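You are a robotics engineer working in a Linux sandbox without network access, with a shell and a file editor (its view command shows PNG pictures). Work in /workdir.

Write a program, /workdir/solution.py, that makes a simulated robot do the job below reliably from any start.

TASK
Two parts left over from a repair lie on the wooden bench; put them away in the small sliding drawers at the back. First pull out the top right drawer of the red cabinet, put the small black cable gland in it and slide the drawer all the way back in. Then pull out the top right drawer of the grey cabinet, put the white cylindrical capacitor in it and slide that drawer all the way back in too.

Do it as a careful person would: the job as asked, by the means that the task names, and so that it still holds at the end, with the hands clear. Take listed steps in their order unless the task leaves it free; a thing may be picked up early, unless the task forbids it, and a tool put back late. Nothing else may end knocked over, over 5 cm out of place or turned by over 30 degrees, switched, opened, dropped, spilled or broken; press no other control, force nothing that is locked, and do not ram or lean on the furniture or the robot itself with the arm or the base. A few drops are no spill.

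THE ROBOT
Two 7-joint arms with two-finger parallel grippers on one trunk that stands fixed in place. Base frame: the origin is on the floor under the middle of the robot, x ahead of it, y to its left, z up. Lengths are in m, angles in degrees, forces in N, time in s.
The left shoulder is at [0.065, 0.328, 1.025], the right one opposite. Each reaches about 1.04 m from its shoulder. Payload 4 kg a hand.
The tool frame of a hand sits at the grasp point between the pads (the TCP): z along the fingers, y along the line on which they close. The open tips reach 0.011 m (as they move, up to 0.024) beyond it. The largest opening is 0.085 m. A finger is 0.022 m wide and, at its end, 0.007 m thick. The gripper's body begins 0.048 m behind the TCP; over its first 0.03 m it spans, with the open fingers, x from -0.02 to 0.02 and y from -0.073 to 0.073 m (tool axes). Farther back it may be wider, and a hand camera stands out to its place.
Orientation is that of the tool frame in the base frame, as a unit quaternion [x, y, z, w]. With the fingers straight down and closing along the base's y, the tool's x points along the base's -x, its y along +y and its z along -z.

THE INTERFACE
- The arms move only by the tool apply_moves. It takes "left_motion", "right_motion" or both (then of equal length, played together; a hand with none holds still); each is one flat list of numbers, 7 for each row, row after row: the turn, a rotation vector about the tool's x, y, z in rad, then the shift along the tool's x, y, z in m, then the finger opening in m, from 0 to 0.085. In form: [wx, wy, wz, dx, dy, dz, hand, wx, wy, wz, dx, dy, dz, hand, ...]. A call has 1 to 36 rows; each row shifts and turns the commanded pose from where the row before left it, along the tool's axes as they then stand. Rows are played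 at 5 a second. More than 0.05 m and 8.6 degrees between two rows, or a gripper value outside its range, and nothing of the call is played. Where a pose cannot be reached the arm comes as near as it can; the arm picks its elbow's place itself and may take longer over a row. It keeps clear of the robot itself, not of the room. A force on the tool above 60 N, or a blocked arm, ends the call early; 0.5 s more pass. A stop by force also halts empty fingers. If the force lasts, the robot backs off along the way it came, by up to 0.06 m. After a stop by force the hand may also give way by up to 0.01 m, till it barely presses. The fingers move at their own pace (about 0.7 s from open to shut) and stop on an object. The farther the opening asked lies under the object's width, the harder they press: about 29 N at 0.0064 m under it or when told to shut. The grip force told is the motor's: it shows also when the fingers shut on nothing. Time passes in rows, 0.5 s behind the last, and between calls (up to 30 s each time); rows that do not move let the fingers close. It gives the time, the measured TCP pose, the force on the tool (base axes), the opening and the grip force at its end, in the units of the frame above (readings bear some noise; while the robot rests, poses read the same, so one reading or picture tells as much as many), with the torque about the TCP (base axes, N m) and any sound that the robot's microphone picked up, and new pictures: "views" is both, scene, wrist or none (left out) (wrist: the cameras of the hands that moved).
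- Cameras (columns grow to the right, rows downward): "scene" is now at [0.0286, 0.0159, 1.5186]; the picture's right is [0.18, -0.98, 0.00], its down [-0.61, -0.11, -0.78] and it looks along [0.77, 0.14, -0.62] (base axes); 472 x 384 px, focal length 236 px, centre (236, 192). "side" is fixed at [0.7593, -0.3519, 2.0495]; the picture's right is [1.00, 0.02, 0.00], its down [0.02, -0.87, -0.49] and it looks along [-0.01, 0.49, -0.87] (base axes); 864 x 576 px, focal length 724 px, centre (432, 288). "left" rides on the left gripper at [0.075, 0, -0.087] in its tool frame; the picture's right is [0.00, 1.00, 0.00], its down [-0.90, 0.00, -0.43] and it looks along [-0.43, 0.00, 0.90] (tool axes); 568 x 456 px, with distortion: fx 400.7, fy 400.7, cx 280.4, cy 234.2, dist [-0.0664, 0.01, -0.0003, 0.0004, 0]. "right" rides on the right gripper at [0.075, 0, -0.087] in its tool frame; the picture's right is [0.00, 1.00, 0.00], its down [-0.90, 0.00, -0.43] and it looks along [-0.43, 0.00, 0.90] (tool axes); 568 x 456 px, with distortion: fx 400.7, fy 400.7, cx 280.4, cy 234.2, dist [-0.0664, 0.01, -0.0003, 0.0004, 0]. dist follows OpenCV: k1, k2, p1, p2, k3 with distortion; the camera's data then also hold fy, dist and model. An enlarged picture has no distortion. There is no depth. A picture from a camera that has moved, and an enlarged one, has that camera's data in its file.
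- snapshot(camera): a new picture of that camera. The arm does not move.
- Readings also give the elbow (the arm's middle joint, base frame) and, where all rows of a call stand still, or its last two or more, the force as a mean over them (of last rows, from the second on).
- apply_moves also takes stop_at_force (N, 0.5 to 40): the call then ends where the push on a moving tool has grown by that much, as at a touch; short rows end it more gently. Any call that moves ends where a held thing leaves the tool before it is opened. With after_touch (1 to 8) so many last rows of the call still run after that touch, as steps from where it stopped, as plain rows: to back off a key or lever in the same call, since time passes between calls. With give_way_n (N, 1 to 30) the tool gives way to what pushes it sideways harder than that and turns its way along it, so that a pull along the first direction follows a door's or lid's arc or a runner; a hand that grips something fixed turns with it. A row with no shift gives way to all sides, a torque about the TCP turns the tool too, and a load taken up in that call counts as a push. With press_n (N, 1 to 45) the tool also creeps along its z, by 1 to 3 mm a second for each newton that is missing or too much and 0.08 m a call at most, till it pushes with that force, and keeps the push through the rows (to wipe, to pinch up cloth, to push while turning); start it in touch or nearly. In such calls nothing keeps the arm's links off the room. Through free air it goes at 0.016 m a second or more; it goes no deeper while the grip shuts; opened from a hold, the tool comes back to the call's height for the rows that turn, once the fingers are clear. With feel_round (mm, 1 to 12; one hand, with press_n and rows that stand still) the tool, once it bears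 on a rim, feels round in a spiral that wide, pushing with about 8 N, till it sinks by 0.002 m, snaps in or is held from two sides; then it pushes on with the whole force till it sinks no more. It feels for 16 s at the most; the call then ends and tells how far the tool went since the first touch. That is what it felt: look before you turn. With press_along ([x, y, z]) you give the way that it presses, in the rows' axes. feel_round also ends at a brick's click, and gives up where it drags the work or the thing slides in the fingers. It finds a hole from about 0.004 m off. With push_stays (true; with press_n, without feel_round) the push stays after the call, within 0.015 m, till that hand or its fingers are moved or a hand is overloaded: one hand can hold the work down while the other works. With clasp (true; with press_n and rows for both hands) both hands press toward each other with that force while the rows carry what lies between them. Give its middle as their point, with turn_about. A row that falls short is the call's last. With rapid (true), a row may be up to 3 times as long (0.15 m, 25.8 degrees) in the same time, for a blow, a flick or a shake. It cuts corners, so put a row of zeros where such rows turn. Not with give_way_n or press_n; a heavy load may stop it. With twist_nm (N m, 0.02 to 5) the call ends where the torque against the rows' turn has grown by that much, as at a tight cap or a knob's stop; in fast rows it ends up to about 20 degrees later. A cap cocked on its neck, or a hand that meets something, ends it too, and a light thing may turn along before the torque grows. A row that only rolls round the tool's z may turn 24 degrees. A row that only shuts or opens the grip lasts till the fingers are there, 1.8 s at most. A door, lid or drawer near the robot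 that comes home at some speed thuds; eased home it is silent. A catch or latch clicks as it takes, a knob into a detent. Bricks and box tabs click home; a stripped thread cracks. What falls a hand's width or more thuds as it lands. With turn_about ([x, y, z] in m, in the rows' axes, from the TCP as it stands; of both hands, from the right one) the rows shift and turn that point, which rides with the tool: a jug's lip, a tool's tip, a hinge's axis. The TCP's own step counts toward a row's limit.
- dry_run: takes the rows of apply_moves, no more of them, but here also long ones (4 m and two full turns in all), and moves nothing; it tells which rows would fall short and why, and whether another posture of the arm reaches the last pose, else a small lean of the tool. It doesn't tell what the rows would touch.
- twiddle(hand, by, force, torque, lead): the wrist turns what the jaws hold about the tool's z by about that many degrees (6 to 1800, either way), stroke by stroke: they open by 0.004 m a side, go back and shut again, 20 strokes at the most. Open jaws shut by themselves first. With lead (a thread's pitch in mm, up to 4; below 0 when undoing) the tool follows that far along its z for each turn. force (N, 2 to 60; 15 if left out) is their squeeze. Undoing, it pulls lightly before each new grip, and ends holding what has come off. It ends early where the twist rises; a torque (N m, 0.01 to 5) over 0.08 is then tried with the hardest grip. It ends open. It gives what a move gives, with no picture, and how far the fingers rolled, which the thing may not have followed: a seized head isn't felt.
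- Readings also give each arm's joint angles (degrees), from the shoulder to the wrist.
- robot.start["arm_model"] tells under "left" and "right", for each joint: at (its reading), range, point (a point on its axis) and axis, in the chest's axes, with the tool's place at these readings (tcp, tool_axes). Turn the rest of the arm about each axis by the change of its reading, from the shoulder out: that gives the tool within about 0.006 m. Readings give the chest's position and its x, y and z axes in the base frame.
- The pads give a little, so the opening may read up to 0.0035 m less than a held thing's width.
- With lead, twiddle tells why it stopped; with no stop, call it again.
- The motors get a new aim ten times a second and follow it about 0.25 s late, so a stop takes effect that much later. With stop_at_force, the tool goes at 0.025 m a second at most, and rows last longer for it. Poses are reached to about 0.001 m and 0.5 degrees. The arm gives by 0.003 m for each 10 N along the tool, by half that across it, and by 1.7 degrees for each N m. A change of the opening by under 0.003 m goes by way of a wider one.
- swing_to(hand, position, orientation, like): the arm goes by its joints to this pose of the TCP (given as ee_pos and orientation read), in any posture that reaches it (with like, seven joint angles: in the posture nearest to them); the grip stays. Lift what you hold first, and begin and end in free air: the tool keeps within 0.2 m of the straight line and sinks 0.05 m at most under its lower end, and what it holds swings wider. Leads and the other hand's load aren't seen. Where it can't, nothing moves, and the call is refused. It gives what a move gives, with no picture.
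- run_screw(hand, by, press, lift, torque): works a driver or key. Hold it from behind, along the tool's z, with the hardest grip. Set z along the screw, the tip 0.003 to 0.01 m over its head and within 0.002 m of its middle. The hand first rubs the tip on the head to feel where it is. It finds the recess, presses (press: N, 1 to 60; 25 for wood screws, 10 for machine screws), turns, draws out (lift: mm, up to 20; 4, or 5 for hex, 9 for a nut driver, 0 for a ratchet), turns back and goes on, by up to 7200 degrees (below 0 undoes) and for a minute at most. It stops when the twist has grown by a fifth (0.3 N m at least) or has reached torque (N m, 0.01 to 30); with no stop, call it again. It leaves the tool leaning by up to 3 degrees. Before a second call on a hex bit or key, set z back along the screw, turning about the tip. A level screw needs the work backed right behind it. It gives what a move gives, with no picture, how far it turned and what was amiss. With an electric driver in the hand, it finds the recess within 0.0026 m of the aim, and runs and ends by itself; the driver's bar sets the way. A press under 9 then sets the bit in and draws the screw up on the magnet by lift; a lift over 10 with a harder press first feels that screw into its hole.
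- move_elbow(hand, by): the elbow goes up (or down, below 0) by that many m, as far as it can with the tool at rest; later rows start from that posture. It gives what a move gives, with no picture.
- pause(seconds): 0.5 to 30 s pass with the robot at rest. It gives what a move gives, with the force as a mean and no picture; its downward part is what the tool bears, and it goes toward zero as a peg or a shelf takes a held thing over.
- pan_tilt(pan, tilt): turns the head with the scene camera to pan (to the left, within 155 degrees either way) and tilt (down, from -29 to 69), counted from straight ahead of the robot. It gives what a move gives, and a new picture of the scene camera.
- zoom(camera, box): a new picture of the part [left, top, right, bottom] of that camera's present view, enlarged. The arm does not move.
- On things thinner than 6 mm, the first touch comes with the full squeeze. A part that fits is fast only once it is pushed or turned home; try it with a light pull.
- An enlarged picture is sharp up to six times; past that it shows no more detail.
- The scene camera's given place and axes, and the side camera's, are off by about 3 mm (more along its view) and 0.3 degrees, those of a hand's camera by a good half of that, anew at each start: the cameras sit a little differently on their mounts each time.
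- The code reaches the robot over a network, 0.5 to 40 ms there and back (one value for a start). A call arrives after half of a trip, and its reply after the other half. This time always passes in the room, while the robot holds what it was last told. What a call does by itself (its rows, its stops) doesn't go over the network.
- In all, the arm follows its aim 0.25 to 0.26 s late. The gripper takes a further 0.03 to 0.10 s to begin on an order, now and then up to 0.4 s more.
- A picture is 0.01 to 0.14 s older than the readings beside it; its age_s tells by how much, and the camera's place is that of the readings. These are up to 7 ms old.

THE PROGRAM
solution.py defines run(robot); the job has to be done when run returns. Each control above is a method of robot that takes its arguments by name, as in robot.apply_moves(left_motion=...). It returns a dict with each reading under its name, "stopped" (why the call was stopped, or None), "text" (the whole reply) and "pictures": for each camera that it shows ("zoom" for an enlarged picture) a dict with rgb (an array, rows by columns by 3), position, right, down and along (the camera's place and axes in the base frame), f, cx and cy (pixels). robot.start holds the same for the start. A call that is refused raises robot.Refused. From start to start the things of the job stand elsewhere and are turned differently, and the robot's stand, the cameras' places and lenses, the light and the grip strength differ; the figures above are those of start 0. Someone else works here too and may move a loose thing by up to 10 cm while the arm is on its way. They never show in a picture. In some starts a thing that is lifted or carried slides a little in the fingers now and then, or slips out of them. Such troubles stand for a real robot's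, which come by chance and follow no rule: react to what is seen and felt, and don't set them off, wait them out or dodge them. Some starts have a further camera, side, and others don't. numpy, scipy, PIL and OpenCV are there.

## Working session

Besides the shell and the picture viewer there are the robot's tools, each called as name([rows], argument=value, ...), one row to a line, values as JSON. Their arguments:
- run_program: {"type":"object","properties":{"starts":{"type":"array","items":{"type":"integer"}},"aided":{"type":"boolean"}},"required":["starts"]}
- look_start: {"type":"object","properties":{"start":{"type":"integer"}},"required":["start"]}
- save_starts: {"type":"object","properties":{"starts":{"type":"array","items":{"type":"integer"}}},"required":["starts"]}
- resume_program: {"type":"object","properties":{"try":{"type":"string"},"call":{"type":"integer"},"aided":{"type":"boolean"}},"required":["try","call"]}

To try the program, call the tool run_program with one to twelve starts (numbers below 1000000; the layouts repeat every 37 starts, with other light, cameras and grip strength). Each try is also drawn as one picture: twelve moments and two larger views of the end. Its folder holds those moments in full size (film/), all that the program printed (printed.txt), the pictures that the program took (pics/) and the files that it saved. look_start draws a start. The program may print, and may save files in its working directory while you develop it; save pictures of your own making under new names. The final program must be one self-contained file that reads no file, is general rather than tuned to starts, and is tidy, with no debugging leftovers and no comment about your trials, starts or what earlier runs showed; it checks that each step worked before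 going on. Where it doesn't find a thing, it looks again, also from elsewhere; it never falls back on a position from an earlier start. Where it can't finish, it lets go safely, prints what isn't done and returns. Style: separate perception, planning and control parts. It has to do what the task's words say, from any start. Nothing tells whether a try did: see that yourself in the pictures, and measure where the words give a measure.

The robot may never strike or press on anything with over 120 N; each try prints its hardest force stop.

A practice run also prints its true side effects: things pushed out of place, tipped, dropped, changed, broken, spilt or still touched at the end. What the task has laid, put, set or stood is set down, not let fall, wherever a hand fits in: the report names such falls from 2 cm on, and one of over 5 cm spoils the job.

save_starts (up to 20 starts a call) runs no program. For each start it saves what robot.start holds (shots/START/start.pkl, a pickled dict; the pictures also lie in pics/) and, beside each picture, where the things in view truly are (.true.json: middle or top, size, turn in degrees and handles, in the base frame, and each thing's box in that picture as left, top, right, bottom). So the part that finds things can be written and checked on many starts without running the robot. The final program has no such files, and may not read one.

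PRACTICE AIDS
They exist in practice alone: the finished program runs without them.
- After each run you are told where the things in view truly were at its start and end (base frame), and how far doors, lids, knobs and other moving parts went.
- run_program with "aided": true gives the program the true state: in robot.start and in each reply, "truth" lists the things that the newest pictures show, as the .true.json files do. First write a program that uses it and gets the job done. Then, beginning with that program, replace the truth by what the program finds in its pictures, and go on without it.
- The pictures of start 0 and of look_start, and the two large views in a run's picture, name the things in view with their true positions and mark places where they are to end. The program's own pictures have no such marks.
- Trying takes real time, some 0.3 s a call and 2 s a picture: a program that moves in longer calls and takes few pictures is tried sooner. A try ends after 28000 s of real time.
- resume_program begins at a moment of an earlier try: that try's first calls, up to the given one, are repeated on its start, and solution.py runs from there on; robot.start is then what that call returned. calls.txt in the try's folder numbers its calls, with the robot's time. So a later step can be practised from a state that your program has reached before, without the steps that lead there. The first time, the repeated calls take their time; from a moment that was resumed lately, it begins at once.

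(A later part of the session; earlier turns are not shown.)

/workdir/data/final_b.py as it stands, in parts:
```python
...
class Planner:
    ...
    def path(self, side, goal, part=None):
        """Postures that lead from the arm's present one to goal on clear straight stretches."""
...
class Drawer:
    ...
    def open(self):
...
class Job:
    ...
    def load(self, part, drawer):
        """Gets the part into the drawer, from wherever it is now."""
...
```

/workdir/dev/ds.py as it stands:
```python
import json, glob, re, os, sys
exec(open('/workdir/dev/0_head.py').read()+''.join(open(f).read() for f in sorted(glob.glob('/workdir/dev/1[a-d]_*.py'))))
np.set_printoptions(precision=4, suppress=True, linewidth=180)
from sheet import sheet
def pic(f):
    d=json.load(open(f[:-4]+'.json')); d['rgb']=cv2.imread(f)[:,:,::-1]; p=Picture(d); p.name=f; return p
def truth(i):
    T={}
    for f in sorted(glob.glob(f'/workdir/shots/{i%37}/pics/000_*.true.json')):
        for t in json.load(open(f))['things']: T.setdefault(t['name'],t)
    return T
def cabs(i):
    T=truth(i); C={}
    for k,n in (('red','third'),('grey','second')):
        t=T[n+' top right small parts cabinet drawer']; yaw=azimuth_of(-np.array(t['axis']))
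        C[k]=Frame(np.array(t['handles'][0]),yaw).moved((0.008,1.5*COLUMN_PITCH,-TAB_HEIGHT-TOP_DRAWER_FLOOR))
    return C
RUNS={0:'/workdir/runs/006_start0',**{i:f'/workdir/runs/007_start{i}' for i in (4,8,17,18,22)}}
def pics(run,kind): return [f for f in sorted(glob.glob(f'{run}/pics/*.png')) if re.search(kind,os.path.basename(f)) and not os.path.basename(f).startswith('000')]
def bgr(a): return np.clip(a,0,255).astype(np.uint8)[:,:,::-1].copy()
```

```bash
cd /workdir; cp -r runs/024_start82 data/; cat dev/t19.py; python3 - <<'EOF'
import glob,json,os
from PIL import Image, ImageDraw
r='data/024_start82/'
fs=[f for f in sorted(glob.glob(r+'pics/*.png')) if ('left' in f or 'right' in f) and not os.path.basename(f).startswith('000')][3:9]
W,H=426,342
s=Image.new('RGB',(3*W,2*H))
for k,f in enumerate(fs):
    i=Image.open(f).convert('RGB').resize((W,H)); d=json.load(open(f[:-4]+'.json'))
    ImageDraw.Draw(i).text((3,3),os.path.basename(f)[:-4]+' %.2f %.2f %.2f'%tuple(d['position']),fill=(255,255,0))
    s.paste(i,((k%3)*W,(k//3)*H))
s.save('/tmp/s.png')
EOF
```

```text
# share of dropped poses that can be inspected and grasped
from ds import *
import pickle,time
from multiprocessing import Pool
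exec(open('2_plan.py').read())
def setup(i):
    s=pickle.load(open(f'../shots/{i}/start.pkl','rb')); C=cabs(i)
    D={k:c.moved((0,-1.5*COLUMN_PITCH,TOP_DRAWER_FLOOR)) for k,c in C.items()}
    room=Room(0.85); room.row=C['red']; room.set_front(C['red']); P=Planner(s,room)
    X,Y=np.meshgrid(BENCH_X,BENCH_Y,indexing='ij'); H=np.zeros(X.shape)
    for x,y in ((-.37,-.2945),(-.402,-.4375)): H[(np.abs(X-x)<.08)&(np.abs(Y-y)<.06)]=.29
    H[(np.abs(X+.17)<.09)&(np.abs(Y-.42)<.08)]=.09
    room.narrow_down(H,H,[])
    for side in SIDES: P.postures[side]=P.posture_for(side,[P.parking(side,100)])[1]
    return D,room,P
def one(k):
    rnd=np.random.default_rng(k); i=[0,4,13,17,22,8][k%6]; D,room,P=setup(i)
    part,col=((GLAND,'red'),(CAPACITOR,'grey'))[(k//6)%2]; d=D[col]
    az=rnd.uniform(0,360); x=-rnd.choice([0,0,.02,.05,.1,.2]); y=rnd.uniform(-.15,.2)
    seen=part.lying_at(room.row.place((0,y+(-.1 if part is GLAND else .1),0)),az)
    x-=room.row.local(seen.outline())[:,0].max(); seen=replace(seen,foot=seen.foot+x*room.row.axes[0])
    out=[]
    for op in (True,False):
        room.open_drawers={col:d} if op else {}; room.parts={}
        v=P.viewpoints(seen.centre); v='%.0f'%np.degrees(np.arccos(-v[1][1][1][2,2])) if v else '--'
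        room.parts={part:seen}
        a=op and P.grasps_for_drawer(seen,d,'left'); b=a or P.grasps_for_moving(seen,P.handy_spots(d))
        out.append(v+(' direct' if a else ' move t%d y%.1f'%(b[0][1].tilt,b[0][1].held.axis[1]) if b else ' NONE'))
        if b: break
    return i,part.name,'gap %.2f'%-room.row.local(seen.outline())[:,0].max(),d.local(seen.centre)[:2].round(2),round((az-d.yaw)%360),out
if __name__=='__main__':
    R=Pool(2).map(one,range(int(sys.argv[1])))
    for r in sorted(R,key=lambda r:(r[1],r[2])): print(*r)
```

View /tmp/s.png

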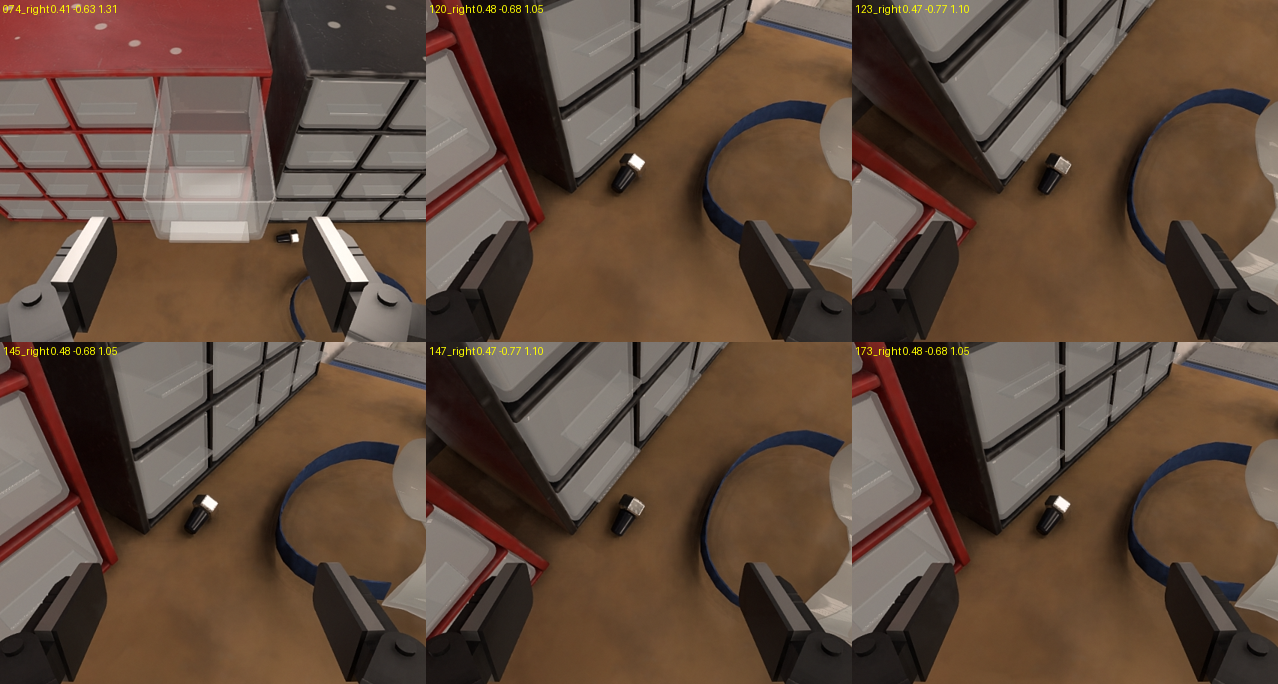

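```bash
cd /workdir; cmp solution.py data/final_b.py && echo same; wc -l solution.py; ls runs | tail -15; ls dev; cat dev/build.sh
```

```text
same
1690 solution.py
022_start65
022_start70
022_start72
024_start77
024_start78
024_start79
024_start80
024_start81
024_start82
024_start83
024_start84
024_start85
024_start86
024_start87
024_start88
0_head.py
1a_picture.py
1b_cabinets.py
1c_bench.py
1d_eyes.py
2_plan.py
3_control.py
aided.py
blind.py
build.sh
cam.py
drop.py
ds.py
e1.py
e10.py
e2.py
e3.py
e4.py
e5.py
e6.py
e7.py
e8.py
e9.py
ed.py
lib0.py
old
sheet.py
survey_only.py
t1.py
t10.py
t11.py
t12.py
t13.py
t14.py
t15.py
t16.py
t17.py
t18.py
t19.py
t2.py
t20.py
t21.py
t22.py
t23.py
t24.py
t25.py
t26.py
t27.py
t28.py
t29.py
t3.py
t30.py
t31.py
t4.py
t5.py
t6.py
t7.py
t8.py
t9.py
tplan.py
tr.sh
tr2.sh
trace.py
unused.py
#!/bin/bash
cd /workdir/dev; cat 0_head.py 1a_picture.py 1b_cabinets.py 1c_bench.py 1d_eyes.py 2_plan.py 3_control.py "$@" > ../solution.py; python3 -m py_compile ../solution.py && python3 -m pyflakes ../solution.py 2>/dev/null; wc -l ../solution.py
```

View /workdir/runs/024_start88/film.png

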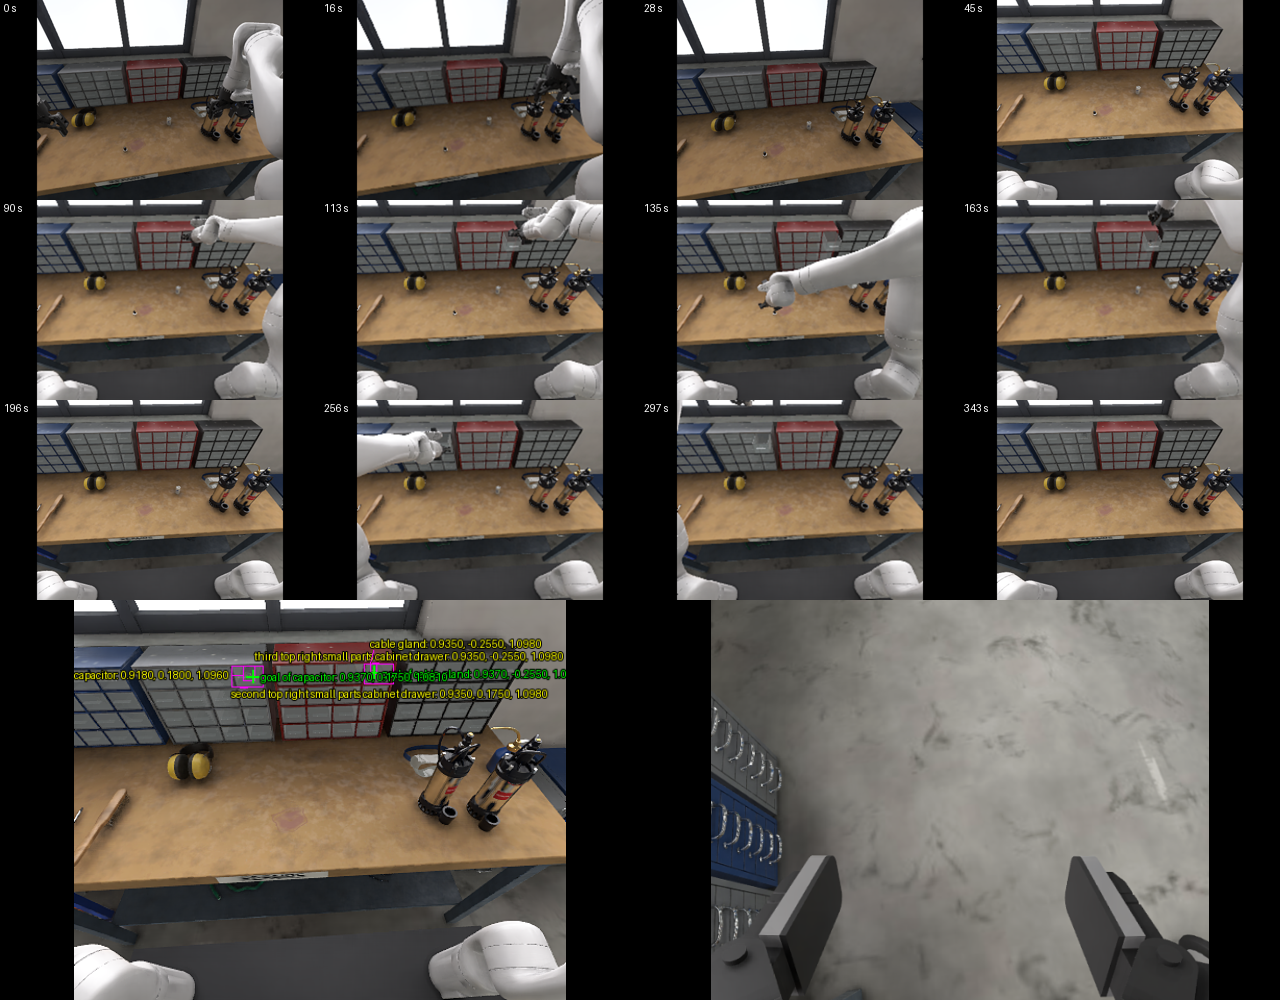

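```bash
cd /workdir; ls runs/024_start82 runs/024_start88; cat runs/024_start82/printed.txt; echo ----; cat runs/024_start88/printed.txt; ls data/024_start82 | head -30
```

```text
runs/024_start82:
calls.txt
film
film.png
pics
printed.txt
solution.py

runs/024_start88:
calls.txt
film
film.png
pics
printed.txt
solution.py
Trying again: the cable gland slipped out of the fingers.
Trying again: no hand can get at the cable gland.
Trying again: no hand can get at the cable gland.
Trying again: no hand can get at the cable gland.
Trying again: no hand can get at the cable gland.
Trying again: no hand can get at the cable gland.
Trying again: no hand can get at the cable gland.
Trying again: no hand can get at the cable gland.
Trying again: no hand can get at the cable gland.
Trying again: no hand can get at the cable gland.
Trying again: no hand can get at the cable gland.
Trying again: the capacitor slipped out of the fingers.
Not done: putting the cable gland away in the red cabinet: no hand can get at the cable gland.
----
Both parts are put away, and both drawers are shut.
calls.txt
film
film.png
pics
printed.txt
solution.py
```

```bash
cd /workdir/dev; wc -l 0_head.py 1?_*.py 2_plan.py 3_control.py; cat 0_head.py; cat 2_plan.py
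```

```text
  181 0_head.py
   70 1a_picture.py
  125 1b_cabinets.py
  215 1c_bench.py
   74 1d_eyes.py
  472 2_plan.py
  553 3_control.py
 1690 total
"""Puts a cable gland and a capacitor away in the top right drawers of two small-parts cabinets.

Lengths are in metres, angles in degrees, forces in newtons; places are in the robot's base frame.
The file has four parts: the things' shapes, perception, planning and control.
"""
from contextlib import suppress
from dataclasses import dataclass, replace
from functools import partial
from itertools import cycle, product

import cv2
import numpy as np
from scipy import ndimage
from scipy.optimize import minimize
from scipy.spatial.transform import Rotation

# ======================================================================================
# Shapes of the things and of the hand
# ======================================================================================

UP = np.array([0.0, 0.0, 1.0])
SIDES = ("left", "right")
STANDING, LYING, UPSIDE_DOWN = 1, 0, -1
RIM_POINTS = 20

# A cabinet holds 4 x 4 drawers. Heights count from the bench, depths from the cabinet's front.
CABINET_WIDTH, CABINET_HEIGHT, CABINET_DEPTH = 0.40, 0.30, 0.16
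COLUMN_PITCH, ROW_PITCH = 0.097, 0.073
FRONT_WIDTH, FRONT_BOTTOM, FRONT_TOP, FRONT_RECESS = 0.087, 0.010, 0.075, 0.002
FRONT_SHADOW = 0.006        # where the dark line under a front begins, seen from above
TOP_DRAWER_FLOOR = 0.231
# A drawer. Heights count from its floor.
DRAWER_TRAVEL, DRAWER_WIDTH, DRAWER_RIM = 0.125, 0.083, 0.060
TAB_HEIGHT, TAB_WIDTH, TAB_LENGTH = 0.032, 0.056, 0.020

FINGER_HALF_WIDTH = 0.011
FULL_OPENING = 0.085
HAND_CAMERA, CAMERA_SIGHT = np.array([0.075, 0, -0.087]), np.array([-0.432, 0, 0.902])
# Balls that cover the wrist and the half-open hand: x, y, z in the tool frame, and radius.
HAND_BALLS = np.array(
    [[0, 0, z, 0.050] for z in (-0.26, -0.21, -0.16)]
    + [[0, 0, -0.105, 0.042], [0.085, 0, -0.095, 0.026], [-0.040, 0, -0.095, 0.028]]
    + [[x, s * y, z, r] for s in (-1, 1) for x, y, z, r in (
        (0.060, 0.025, -0.150, 0.028), (0, 0.052, -0.072, 0.026),
        (0, 0.048, -0.032, 0.024), (0, 0.038, 0.005, 0.014))])


class Trouble(Exception):
    """A step did not work out."""


def heading(azimuth):
    a = np.radians(azimuth)
    return np.array([np.cos(a), np.sin(a), 0.0])


def azimuth_of(vector):
    return float(np.degrees(np.arctan2(vector[1], vector[0])))


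def unit(vectors):
    return vectors / np.maximum(np.linalg.norm(vectors, axis=-1, keepdims=True), 1e-9)


def tool_axes(azimuth, tilt):
    """The tool's axes with the fingers tilted from straight down toward azimuth, camera ahead."""
    ahead, t = heading(azimuth), np.radians(tilt)
    x, z = ahead * np.cos(t) + UP * np.sin(t), ahead * np.sin(t) - UP * np.cos(t)
    return np.column_stack([x, np.cross(z, x), z])


def tip_reach(opening):
    """How far the finger tips stand beyond the TCP at this opening."""
    return float(np.sqrt(0.0575 ** 2 - (opening / 2 - 0.0055) ** 2) - 0.033)


@dataclass(frozen=True)
class Frame:
    """An upright frame on a cabinet's front: x into the cabinet, y to the left, z up."""
    origin: np.ndarray
    yaw: float

    @property
    def axes(self):
        return np.array([heading(self.yaw), heading(self.yaw + 90), UP])

    def place(self, local):
        return self.origin + np.asarray(local, float) @ self.axes

    def local(self, place):
        return (np.asarray(place, float) - self.origin) @ self.axes.T

    def moved(self, shift, turn=0.0):
        return Frame(self.place(shift), self.yaw + turn)


@dataclass(frozen=True)
class Part:
    """A round part. Distances count along its axis from its foot."""
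    name: str
    dark: bool              # the tone of its last piece
    shiny_foot: bool        # its end face mirrors the wood
    pieces: tuple           # each from a (distance, radius) to another
    middle: float           # its centre of mass
    dip: float              # how its axis slopes down when it lies
    hold_standing: float    # how high the pads take it when it stands
    holds_lying: tuple      # and where they may take it when it lies
    widths: tuple           # least and greatest opening at which it is properly held
    must_lie: bool          # too tall to stand in a drawer

    @property
    def radius(self):
        return self.pieces[0][0][1]

    @property
    def length(self):
        return self.pieces[-1][1][0]

    @property
    def alike_at_both_ends(self):
        return len(self.pieces) == 1

    def standing_at(self, spot):
        return Sighting(self, np.array(spot), UP)

    def upside_down_at(self, spot):
        return Sighting(self, spot + self.length * UP, -UP)

    def lying_at(self, spot, azimuth):
        dip = np.radians(self.dip)
        axis = heading(azimuth) * np.cos(dip) - UP * np.sin(dip)
        height = self.pieces[-1][1][1] + (self.length - self.middle) * np.sin(dip)
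        return Sighting(self, spot + height * UP - self.middle * axis, axis)


GLAND = Part("cable gland", dark=True, shiny_foot=True,
             pieces=(((0, 0.0113), (0.009, 0.0113)), ((0.009, 0.0073), (0.034, 0.0053))),
             middle=0.013, dip=12, hold_standing=0.025, holds_lying=(0.006,), widths=(0.008, 0.028), must_lie=False)
CAPACITOR = Part("capacitor", dark=False, shiny_foot=False, pieces=(((0, 0.0148), (0.054, 0.0148)),),
                 middle=0.027, dip=0, hold_standing=0.041, holds_lying=(0.014, 0.027, 0.040),
                 widths=(0.024, 0.034), must_lie=True)


@dataclass(frozen=True)
class Sighting:
    """Where a part is: the middle of its foot, and the direction of its axis from there."""
    part: Part
    foot: np.ndarray
    axis: np.ndarray
    match: float = 1.0

    @property
    def stance(self):
        return round(self.axis[2])

    @property
    def centre(self):
        return self.along(self.part.middle)

    @property
    def holds(self):
        """How far from its foot the pads may take it."""
        part = self.part
        return {LYING: part.holds_lying, STANDING: [part.hold_standing],
                UPSIDE_DOWN: [part.length - part.hold_standing]}[self.stance]

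    def along(self, distance):
        return self.foot + self.axis * distance

    def balls(self):
        """Centres and radii of balls that cover the part."""
        return [(self.along(share * self.part.length), self.part.radius) for share in (0.15, 0.5, 0.9)]

    def outline(self):
        """Points on the rims of the part's pieces, one piece after the other."""
        first = unit(np.cross(self.axis, [0.6, 0.5, 0.62]))
        turn = np.linspace(0, 2 * np.pi, RIM_POINTS, endpoint=False)[:, None]
        ring = np.cos(turn) * first + np.sin(turn) * np.cross(self.axis, first)
        return np.vstack([self.along(d) + r * ring for piece in self.part.pieces for d, r in piece])


# ======================================================================================
# Planning
# ======================================================================================

TAB_TILT = 60                       # of the hand when it looks at a drawer and pulls it
STATION = (-0.18, 0.0, 0.12)        # where the hand waits before a drawer, in the drawer's frame
ABOVE_DRAWER = 0.145                # height of the TCP over the floor before it goes in
HOVER = 0.075                       # height over a grasp from which the hand looks at the part
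PATH_MARGIN = 0.04
PLACE_TILTS = (35, 40, 45, 50, 55, 60, 65)
PICK_TILTS = (-15, -5, 5, 15, 25, 35, 45, 55)
TOPPLING_LEAN = 38                  # a tall part let go at this lean comes to lie


def turns(axis, degrees):
    return Rotation.from_rotvec(np.radians(degrees)[:, None] * axis).as_matrix()


class Kinematics:
    """One arm as a chain of shoulder, elbow and wrist. Postures are rows of 7 joint angles."""

    # The elbow's swivel from its highest place, and the signs of the shoulder's and wrist's bends.
    BRANCHES = np.array(list(product(np.arange(-60, 61, 12.0), (1, -1), (1, -1))))

    def __init__(self, model, chest_position, chest_axes):
        to_base = np.array(chest_axes, float)
        self.limits = np.array(model["range"], float)
        self.points = np.array(model["point"]) @ to_base + chest_position
        self.axes = np.array(model["axis"]) @ to_base
        self.tcp = np.array(model["tcp"]) @ to_base + chest_position
        self.tool = (np.array(model["tool_axes"]) @ to_base).T
        points, axes, tcp, tool = self.chain(-np.array([model["at"]], float))
        self.points, self.axes, self.tcp, self.tool = points[0], unit(axes[0]), tcp[0], tool[0]
        self.straight = self.tool[:, 2]
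        along = (np.vstack([self.points[[1, 3, 5]], self.tcp]) - self.points[0]) @ self.straight
        self.shoulder = self.points[0] + along[0] * self.straight
        self.upper, self.fore, self.hand = np.diff(along)
        self.hand_balls = HAND_BALLS

    def carry(self, held):
        """Counts a part, given in the tool frame, as a piece of the hand; None empties the hand."""
        load = [[*centre, radius] for centre, radius in held.balls()] if held else []
        self.hand_balls = np.vstack([HAND_BALLS, *load])

    def chain(self, postures):
        """The joints' points and axes, the TCP and the tool's axes for each posture."""
        turn = np.tile(np.eye(3), (len(postures), 1, 1))
        shift = np.zeros((len(postures), 3))
        points, axes = [], []
        for point, axis, angles in zip(self.points, self.axes, postures.T):
            points.append(turn @ point + shift)
            axes.append(turn @ axis)
            turn = turn @ turns(unit(axis), angles)
            shift = points[-1] - turn @ point
        return np.stack(points, 1), np.stack(axes, 1), turn @ self.tcp + shift, turn @ self.tool

    def balls(self, postures):
        """Centres and radii of balls that cover the arm: 3 + 5 on its links, then the hand's."""
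        points, _, tcp, tool = self.chain(np.atleast_2d(postures))
        shoulder, elbow, wrist = points[:, 1], points[:, 3], points[:, 5]
        links = [shoulder + t * (elbow - shoulder) for t in (0.4, 0.6, 0.8)]
        links += [elbow + t * (wrist - elbow) for t in (0, 0.25, 0.5, 0.75, 1)]
        hand = tcp[:, None] + np.einsum("nij,kj->nki", tool, self.hand_balls[:, :3])
        radii = np.r_[0.06, 0.065, 0.07, 0.075, 0.065, 0.055, 0.055, 0.06, self.hand_balls[:, 3]]
        return np.concatenate([np.stack(links, 1), hand], 1), radii

    def stretch(self, position, axes):
        """The distance from shoulder to wrist as a share of the greatest."""
        wrist = position - self.hand * axes[:, 2]
        return np.linalg.norm(wrist - self.shoulder) / (self.upper + self.fore)

    def solve(self, position, axes):
        """Postures for a tool pose, one for each row of BRANCHES."""
        wrists = np.tile(position - self.hand * axes[:, 2], (len(self.BRANCHES), 1))
        rough = self.solve_without_offsets(wrists, axes)
        return self.solve_without_offsets(wrists + position - self.chain(rough)[2], axes)

    def solve_without_offsets(self, wrists, axes):
        swivel, shoulder_sign, wrist_sign = self.BRANCHES.T
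        line = wrists - self.shoulder
        span, way = np.linalg.norm(line, axis=1, keepdims=True), unit(line)
        cos = np.clip((self.upper ** 2 + span ** 2 - self.fore ** 2) / (2 * self.upper * span), -1, 1)
        outward = np.einsum("nij,nj->ni", turns(way, swivel), unit(UP - way * way[:, 2:]))
        upper = cos * way + np.sqrt(1 - cos ** 2) * outward
        aims = (upper, unit(line - self.upper * upper), np.tile(axes[:, 2], (len(line), 1)))
        frame, angles = np.tile(np.eye(3), (len(line), 1, 1)), []
        for joint, aim, sign in zip((0, 2, 4), aims, (shoulder_sign, np.ones(len(line)), wrist_sign)):
            local = np.einsum("nji,nj->ni", frame, aim)
            bend = sign[:, None] * np.cross(self.axes[joint + 1], self.straight)
            roll = self.angle(bend, local, self.axes[joint])
            pitch = sign * np.degrees(np.arccos(np.clip(local @ self.straight, -1, 1)))
            frame = frame @ turns(self.axes[joint], roll) @ turns(self.axes[joint + 1], pitch)
            angles += [roll, pitch]
        local = np.einsum("nji,j->ni", frame, axes[:, 0])
        return np.column_stack(angles + [self.angle(self.tool[:, 0], local, self.axes[6])])

    @staticmethod
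    def angle(start, end, axis):
        return np.degrees(np.arctan2(np.cross(start, end) @ axis, np.sum(start * end, -1)))

    def slack(self, postures):
        """How far each posture keeps from the joints' ends."""
        return np.minimum(postures - self.limits[:, 0], self.limits[:, 1] - postures).min(-1)


def box_distance(points, low, high):
    beyond = np.maximum(np.subtract(low, points), np.subtract(points, high))
    return np.linalg.norm(np.maximum(beyond, 0), axis=-1) + np.minimum(beyond.max(-1), 0)


class Room:
    """What the arms have to keep clear of."""

    def __init__(self, level):
        self.level = level          # the hand and forearm stay above this height
        self.row = None             # a frame at the foot of the cabinets' front, as the head sees it
        self.front = None           # the same, as well as it is known
        self.open_drawers = {}
        self.heights = np.full((len(BENCH_X), len(BENCH_Y)), TALLEST_THING)
        self.clutter = None
        self.parts = {}

    def set_front(self, front):
        self.front, self.level = front, front.origin[2]

    def cells(self):
        return self.row.place(grid_points(BENCH_X, BENCH_Y, [0])[:, :, 0])

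    def narrow_down(self, least, greatest, shoulders):
        """Takes in new bounds on the heights of the things on the bench."""
        self.heights = np.clip(self.heights, least, greatest)
        for shoulder in shoulders:
            beside = np.linalg.norm((self.cells() - shoulder)[..., :2], axis=-1) < 0.19
            self.heights[beside] = least[beside]
        free = np.arange(0, 0.5, BENCH_CELL) >= ndimage.grey_opening(self.heights, (2, 2))[:, :, None]
        self.clutter = ndimage.distance_transform_edt(free) * BENCH_CELL - BENCH_CELL / 2

    def part_balls(self, ignored=None):
        return [ball for part, seen in self.parts.items() if part is not ignored for ball in seen.balls()]

    def to_things(self, points, ignored=None):
        """Distances from points to the loose things."""
        distance = np.full(points.shape[:-1], 1.0)
        if self.clutter is not None:
            cells = (self.row.local(points) - [BENCH_X[0], BENCH_Y[0], 0]) / BENCH_CELL
            distance = ndimage.map_coordinates(self.clutter, np.moveaxis(cells, -1, 0), order=1, cval=1.0)
        for centre, radius in self.part_balls(ignored):
            distance = np.minimum(distance, np.linalg.norm(points - centre, axis=-1) - radius)
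        return distance

    def to_furniture(self, points):
        """Distances from points to the cabinets, the wall behind them and any open drawer."""
< truncated lines 342-377 >
...turn replace(self.held, foot=self.position + self.axes @ self.held.foot, axis=self.axes @ self.held.axis)

    def fits(self, gap):
        return self.widths[0] < gap < self.widths[1]

    def short_by(self, distance):
        return self.position + distance * (-self.axes[:, 2] if self.slanted else UP)

    def poses(self):
        return [(self.short_by(HOVER), self.axes), (self.position, self.axes)]


@dataclass(frozen=True)
class Release:
    """How a held part goes into a drawer: the hand's tilt and the TCP in the drawer's frame."""
    tilt: float
    spot: np.ndarray
    fall: float

    def poses(self, drawer):
        axes = tool_axes(drawer.yaw, self.tilt)
        above = (self.spot[0] - 0.025, 0, ABOVE_DRAWER)
        return [(drawer.place(above), axes), (drawer.place(self.spot), axes)]


def drawer_poses(drawer):
    """The station before a drawer, and the two ends of the pull."""
    axes = tool_axes(drawer.yaw, TAB_TILT)
    spots = (STATION, (STATION[0], 0, TAB_HEIGHT), (-0.02, 0, TAB_HEIGHT))
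    return [(drawer.place(spot), axes) for spot in spots]


def grasp_at(side, seen, azimuth, tilt, hold, short=0.0):
    """The grasp that closes the pads' lowest corner on the part's axis, at hold from its foot, or short of it."""
    part, axes = seen.part, tool_axes(azimuth, tilt)
    across = abs(seen.axis @ axes[:, 1]) > 0.2
    widths = (part.widths[0], part.length + 0.014) if across else part.widths
    pad = np.array([-0.006 * np.clip(tilt / 30, -1, 1), 0, tip_reach(part.widths[1]) - 0.0065])
    pad += short * heading(azimuth) @ axes
    held = replace(seen, foot=pad - hold * seen.axis @ axes, axis=seen.axis @ axes)
    return Grasp(side, seen.along(hold) - axes @ pad, azimuth, tilt, held, widths)


def adjusted(grasp, expected, seen):
    """The grasp carried over to a newer sighting of its part, or None if the two differ too much."""
    period, turn = 180 if seen.part.alike_at_both_ends else 360, 0.0
    if seen.stance == LYING:
        turn = (azimuth_of(seen.axis) - azimuth_of(expected.axis) + period / 2) % period - period / 2
    if seen.stance != expected.stance or np.linalg.norm(seen.centre - expected.centre) > 0.02 or abs(turn) > 20:
        return None
    position = Frame(seen.centre, turn).place(grasp.position - expected.centre)
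    return replace(grasp, position=position, azimuth=grasp.azimuth + turn)


def release_for(held, tilt):
    """Where to let go of a held part at this tilt, or None if it would not come to rest well.

    The finger linkage is wider than the drawer, so its rim limits how deep the hand goes.
    """
    part, axes = held.part, tool_axes(0, tilt)
    hung = replace(held, foot=axes @ held.foot, axis=axes @ held.axis)
    outline = hung.outline()
    lean = np.degrees(np.arccos(abs(hung.axis[2])))
    if abs(held.axis[1]) > 0.2 or part.must_lie and lean < TOPPLING_LEAN:
        return None
    height = max(0.0535 + (tilt - 45) * 0.00042, -outline[:, 2].min())
    depth = min(-0.060, -0.022 - outline[:, 0].max())
    if depth < -0.080 or depth + outline[:, 0].min() < 0.015 - DRAWER_TRAVEL:
        return None
    resting = part.middle if lean < 25 and hung.axis[2] > 0 else part.radius
    return Release(tilt, np.array([depth, 0, height]), height + hung.centre[2] - resting)


class Planner:
    """Chooses hands, grasps, postures and paths that keep clear of the room and the robot."""

    def __init__(self, start, room):
        self.room = room
        self.chest = np.array(start["chest position"])
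        self.arms = {side: Kinematics(start["arm_model"][side], self.chest, start["chest axes"])
                     for side in SIDES}
        self.postures = {side: np.array(start[side + "_joint angles"]) for side in SIDES}

    def clearance(self, side, postures, part=None, working=False, alone=False):
        """The arm's least distance from anything but the part that it goes for, for each posture.

        A working hand is meant to touch: the bench if it goes for a part, else a drawer.
        With alone, the other arm is left out.
        """
        centres, radii = self.arms[side].balls(postures)
        to_furniture, to_bench = self.room.to_furniture(centres), centres[..., 2] - self.room.level
        to_bench[:, :3] = 1
        if working:
            (to_bench if part else to_furniture)[:, 8:] = 1
        to_mast = box_distance(centres - self.chest, (-0.10, -0.07, -1), (0.07, 0.07, 0.56))
        distance = np.min([self.room.to_things(centres, part), to_furniture, to_bench, to_mast], 0)
        to_upper_arm = np.linalg.norm(centres[:, 7:, None] - centres[:, None, :2], axis=-1).min(-1)
        to_bases = [box_distance(centres[:, 7:] - arm.shoulder, -UP, 0 * UP) for arm in self.arms.values()]
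        distance[:, 7:] = np.minimum(distance[:, 7:], np.min([to_upper_arm, *to_bases], 0) - 0.055)
        if not alone:
            other = SIDES[1 - SIDES.index(side)]
            their_centres, their_radii = self.arms[other].balls(self.postures[other])
            to_other = np.linalg.norm(centres[:, :, None] - their_centres[0], axis=-1) - their_radii
            distance = np.minimum(distance, to_other.min(-1))
        return (distance - radii).min(-1)

    def posture_for(self, side, poses, part=None):
        """The best posture at the first pose from which the hand can go on through the others.

        Returns its cost and the posture, or None.
        """
        arm = self.arms[side]
        stretches = [arm.stretch(*pose) for pose in poses]
        if max(stretches) > 0.982 or min(stretches) < 0.36:
            return None
        postures, swivel = np.stack([arm.solve(*pose) for pose in poses]), arm.BRANCHES[:, 0]
        slack = arm.slack(postures).min(0)
        sweep = np.ptp(postures, axis=0).max(-1)
        usable = (slack > 5) & (sweep < 90)
        if not usable.any():
            return None
        postures, swivel, slack, sweep = postures[:, usable], swivel[usable], slack[usable], sweep[usable]
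        clearance = np.min([self.clearance(side, at, part, working=i > 0, alone=True)
                            for i, at in enumerate(postures)], 0)
        cost = (3 * np.clip(1 - clearance / 0.06, 0, None) ** 2 + np.clip(1 - slack / 25, 0, 1)
                + 0.5 * (swivel / 60) ** 2 + (sweep / 90) ** 2
                + 0.5 * np.clip(1 - np.abs(postures[..., 5]).min(0) / 20, 0, 1)
                + np.linalg.norm(postures[0] - self.postures[side], axis=-1) / 300
                + 10 * max(max(stretches) - 0.93, 0) + 3 * max(0.5 - min(stretches), 0))
        cost[clearance < 0.004] = np.inf
        best = np.argmin(cost)
        return (cost[best], postures[0, best]) if np.isfinite(cost[best]) else None

    def parking(self, side, aside):
        """A pose beside the trunk, high and out of the head's view."""
        azimuth = aside if side == "left" else -aside
        position = self.arms[side].shoulder + 0.60 * heading(azimuth) + 0.25 * UP
        return position, tool_axes(azimuth, 45)

    def arm_balls(self):
        """Centres and radii of balls that cover both arms as they stand."""
        balls = [(arm.shoulder, 0.075) for arm in self.arms.values()]
        for side, arm in self.arms.items():
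            centres, radii = arm.balls(self.postures[side])
            balls += zip(centres[0], radii)
        return balls

    def reachable_places(self):
        """Places all over the bench that a hand may get to."""
        places = self.room.cells()[BENCH_X > -0.6][::3, ::3].reshape(-1, 3)
        reach = np.min([np.linalg.norm(places - arm.shoulder, axis=1) for arm in self.arms.values()], 0)
        return places[reach < 0.95]

    def search_points(self):
        """Points all over the bench, from its middle outward."""
        return self.room.row.place([(x, y, 0) for y in (0.1, -0.12, 0.32, -0.34, 0.54) for x in (-0.4, -0.16)])

    def viewpoints(self, point, distance):
        """A hand and two poses from which its camera sees a point, at a slant and steeply; or None."""
        options, sight = [], distance * CAMERA_SIGHT
        for side, azimuth, steep in product(SIDES, range(-180, 180, 20), (35, 45, 55)):
            frames = [tool_axes(azimuth, tilt) for tilt in (steep, 45 + steep // 2)]
            poses = [(point - axes @ (HAND_CAMERA + sight), axes) for axes in frames]
            sights = np.array([point - np.outer(np.linspace(0.15, 1, 12), axes @ sight) for axes in frames])
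            option = self.posture_for(side, poses) and self.posture_for(side, poses[::-1])
            if option:
                hidden = min(self.room.to_furniture(sights).min(), self.room.to_things(sights).min()) < 0.005
                options.append((option[0] + steep / 20 + 5 * hidden, side, poses[::-1]))
        return min(options, key=lambda option: option[0])[1:] if options else None

    def hand_for(self, drawer):
        """The hand that works this drawer best."""
        options = {side: self.posture_for(side, drawer_poses(drawer)) for side in SIDES}
        options = {side: option[0] + 10 * np.linalg.norm(drawer.origin - self.arms[side].shoulder)
                   for side, option in options.items() if option}
        if not options:
            raise Trouble("neither hand reaches the drawer")
        return min(options, key=options.get)

    @staticmethod
    def grasp_options(side, seen):
        """The plain grasps of a part, in groups that hold it alike."""
        groups = [range(-180, 180, 15)]
        if seen.stance == LYING:
            groups = [[azimuth_of(seen.axis) + turn] for turn in (0, 180)]
        return [[grasp_at(side, seen, azimuth, tilt, hold) for azimuth in group]
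                for group, tilt, hold in product(groups, PICK_TILTS, seen.holds)]

    def awkward_grasps(self, side, seen):
        """Costs and grasps for a part with little room round it. The closing fingers may turn a lying part."""
        holds = {LYING: [seen.part.middle], STANDING: [*seen.holds, 0.010], UPSIDE_DOWN: seen.holds}[seen.stance]
        for turn, tilt, hold, short in product(range(0, 360, 15), (15, 35, 55), holds, (0, 0.006)):
            grasp = grasp_at(side, seen, self.room.front.yaw + turn, tilt, hold, short)
            across = abs(grasp.held.axis[1])
            yield 1 + 4 * across - 2.5 * across ** 2 + holds.index(hold) + 150 * short, replace(grasp, slanted=True)

    def ranked(self, grasps, extra_cost):
        """The reachable ones of these grasps with their postures and costs."""
        for grasp in grasps:
            option = self.posture_for(grasp.side, grasp.poses(), grasp.held.part)
            if option:
                yield option[0] + extra_cost, replace(grasp, posture=option[1])

    def placing_costs(self, side, drawer):
        """The cost of going into the drawer at each tilt that this hand can do it with."""
        costs = {}
        for tilt in PLACE_TILTS:
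            option = self.posture_for(side, Release(tilt, np.array([-0.06, 0, 0.055]), 0).poses(drawer))
            if option:
                costs[tilt] = option[0]
        return costs

    @staticmethod
    def best_release(held, costs):
        """The cost and the way of releasing a held part that lets it fall least, or None."""
        releases = [release_for(held, tilt) for tilt in costs]
        options = [(0.5 * costs[r.tilt] + 60 * r.fall + 150 * max(r.fall - 0.018, 0), r)
                   for r in releases if r and r.fall < 0.04]
        return min(options, key=lambda option: option[0], default=None)

    def grasps_for_drawer(self, seen, drawer, preferred):
        """Costs and grasps with which the part can be put into the drawer, the best first."""
        options = []
        for side in SIDES:
            costs = self.placing_costs(side, drawer)
            for alike in self.grasp_options(side, seen):
                release = self.best_release(alike[0].held, costs)
                if release:
                    options += self.ranked(alike, release[0] + (side != preferred))
        return sorted(options, key=lambda option: option[0])

    def ways_to_set_down(self, grasp, spots):
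        """Costs and grasps that have the held part rest on one of these spots, the best first."""
        options = []
        for rank, spot in enumerate(spots):
            turned = [replace(grasp, azimuth=azimuth, slanted=False) for azimuth in range(-180, 180, 30)]
            moved = [replace(way, position=np.append((spot - way.axes @ way.held.centre)[:2], grasp.position[2]))
                     for way in turned]
            options += self.ranked(moved, rank)
        return sorted(options, key=lambda option: option[0])

    def handy_spots(self, drawer):
        """Free spots on the bench before a drawer, the freest first."""
        spots = drawer.place(grid_points((-0.25, -0.33), (-0.1, 0, 0.1, 0.2), [-TOP_DRAWER_FLOOR]).reshape(-1, 3))
        room = self.room.to_things(spots)
        return [spots[i] for i in np.argsort(-np.minimum(room, 0.2), kind="stable") if room[i] > 0.08]

    def grasps_for_moving(self, seen, spots):
        """Costs and grasps with which the part can be moved to one of these spots."""
        options = []
        for side in SIDES:
            for alike in self.grasp_options(side, seen):
                options += self.ranked(alike, abs(alike[0].tilt - 15) / 30)
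            for cost, grasp in self.awkward_grasps(side, seen):
                options += self.ranked([grasp], cost)
        options.sort(key=lambda option: option[0])
        return [option for option in options[:6] if self.ways_to_set_down(option[1], spots)]

    def path(self, side, goal, part=None):
        """Postures that lead from the arm's present one to goal on clear straight stretches."""
        arm, start = self.arms[side], self.postures[side]
        ends = self.clearance(side, np.array([start, goal]), part)

        def clear(corners, margin):
            steps = np.vstack([np.linspace(a, b, int(np.abs(b - a).max() / 3) + 2)
                               for a, b in zip(corners, corners[1:])])
            from_ends = np.abs(steps[:, None] - np.array([start, goal])).max(-1)
            needed = np.minimum(margin, (ends - 0.003 + 0.001 * from_ends).min(-1))
            return np.all(self.clearance(side, steps, part) >= needed)

        random = np.random.default_rng(0)
        routes = [[start, goal]]
        for shares, spread in product(((0.5,), (0.25,), (0.75,), (0.2, 0.8)), (10, 20, 35)):
            for _ in range(40):
                vias = [start + share * (goal - start) + random.normal(0, spread, 7) for share in shares]
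                if arm.slack(np.array(vias)).min() > 5:
                    routes.append([start, *vias, goal])
        routes.sort(key=lambda corners: np.linalg.norm(np.diff(corners, axis=0), axis=1).sum())
        for margin in (PATH_MARGIN, PATH_MARGIN / 2):
            for corners in routes:
                if clear(corners, margin):
                    return corners
        raise Trouble("no clear path for the %s arm" % side)
```

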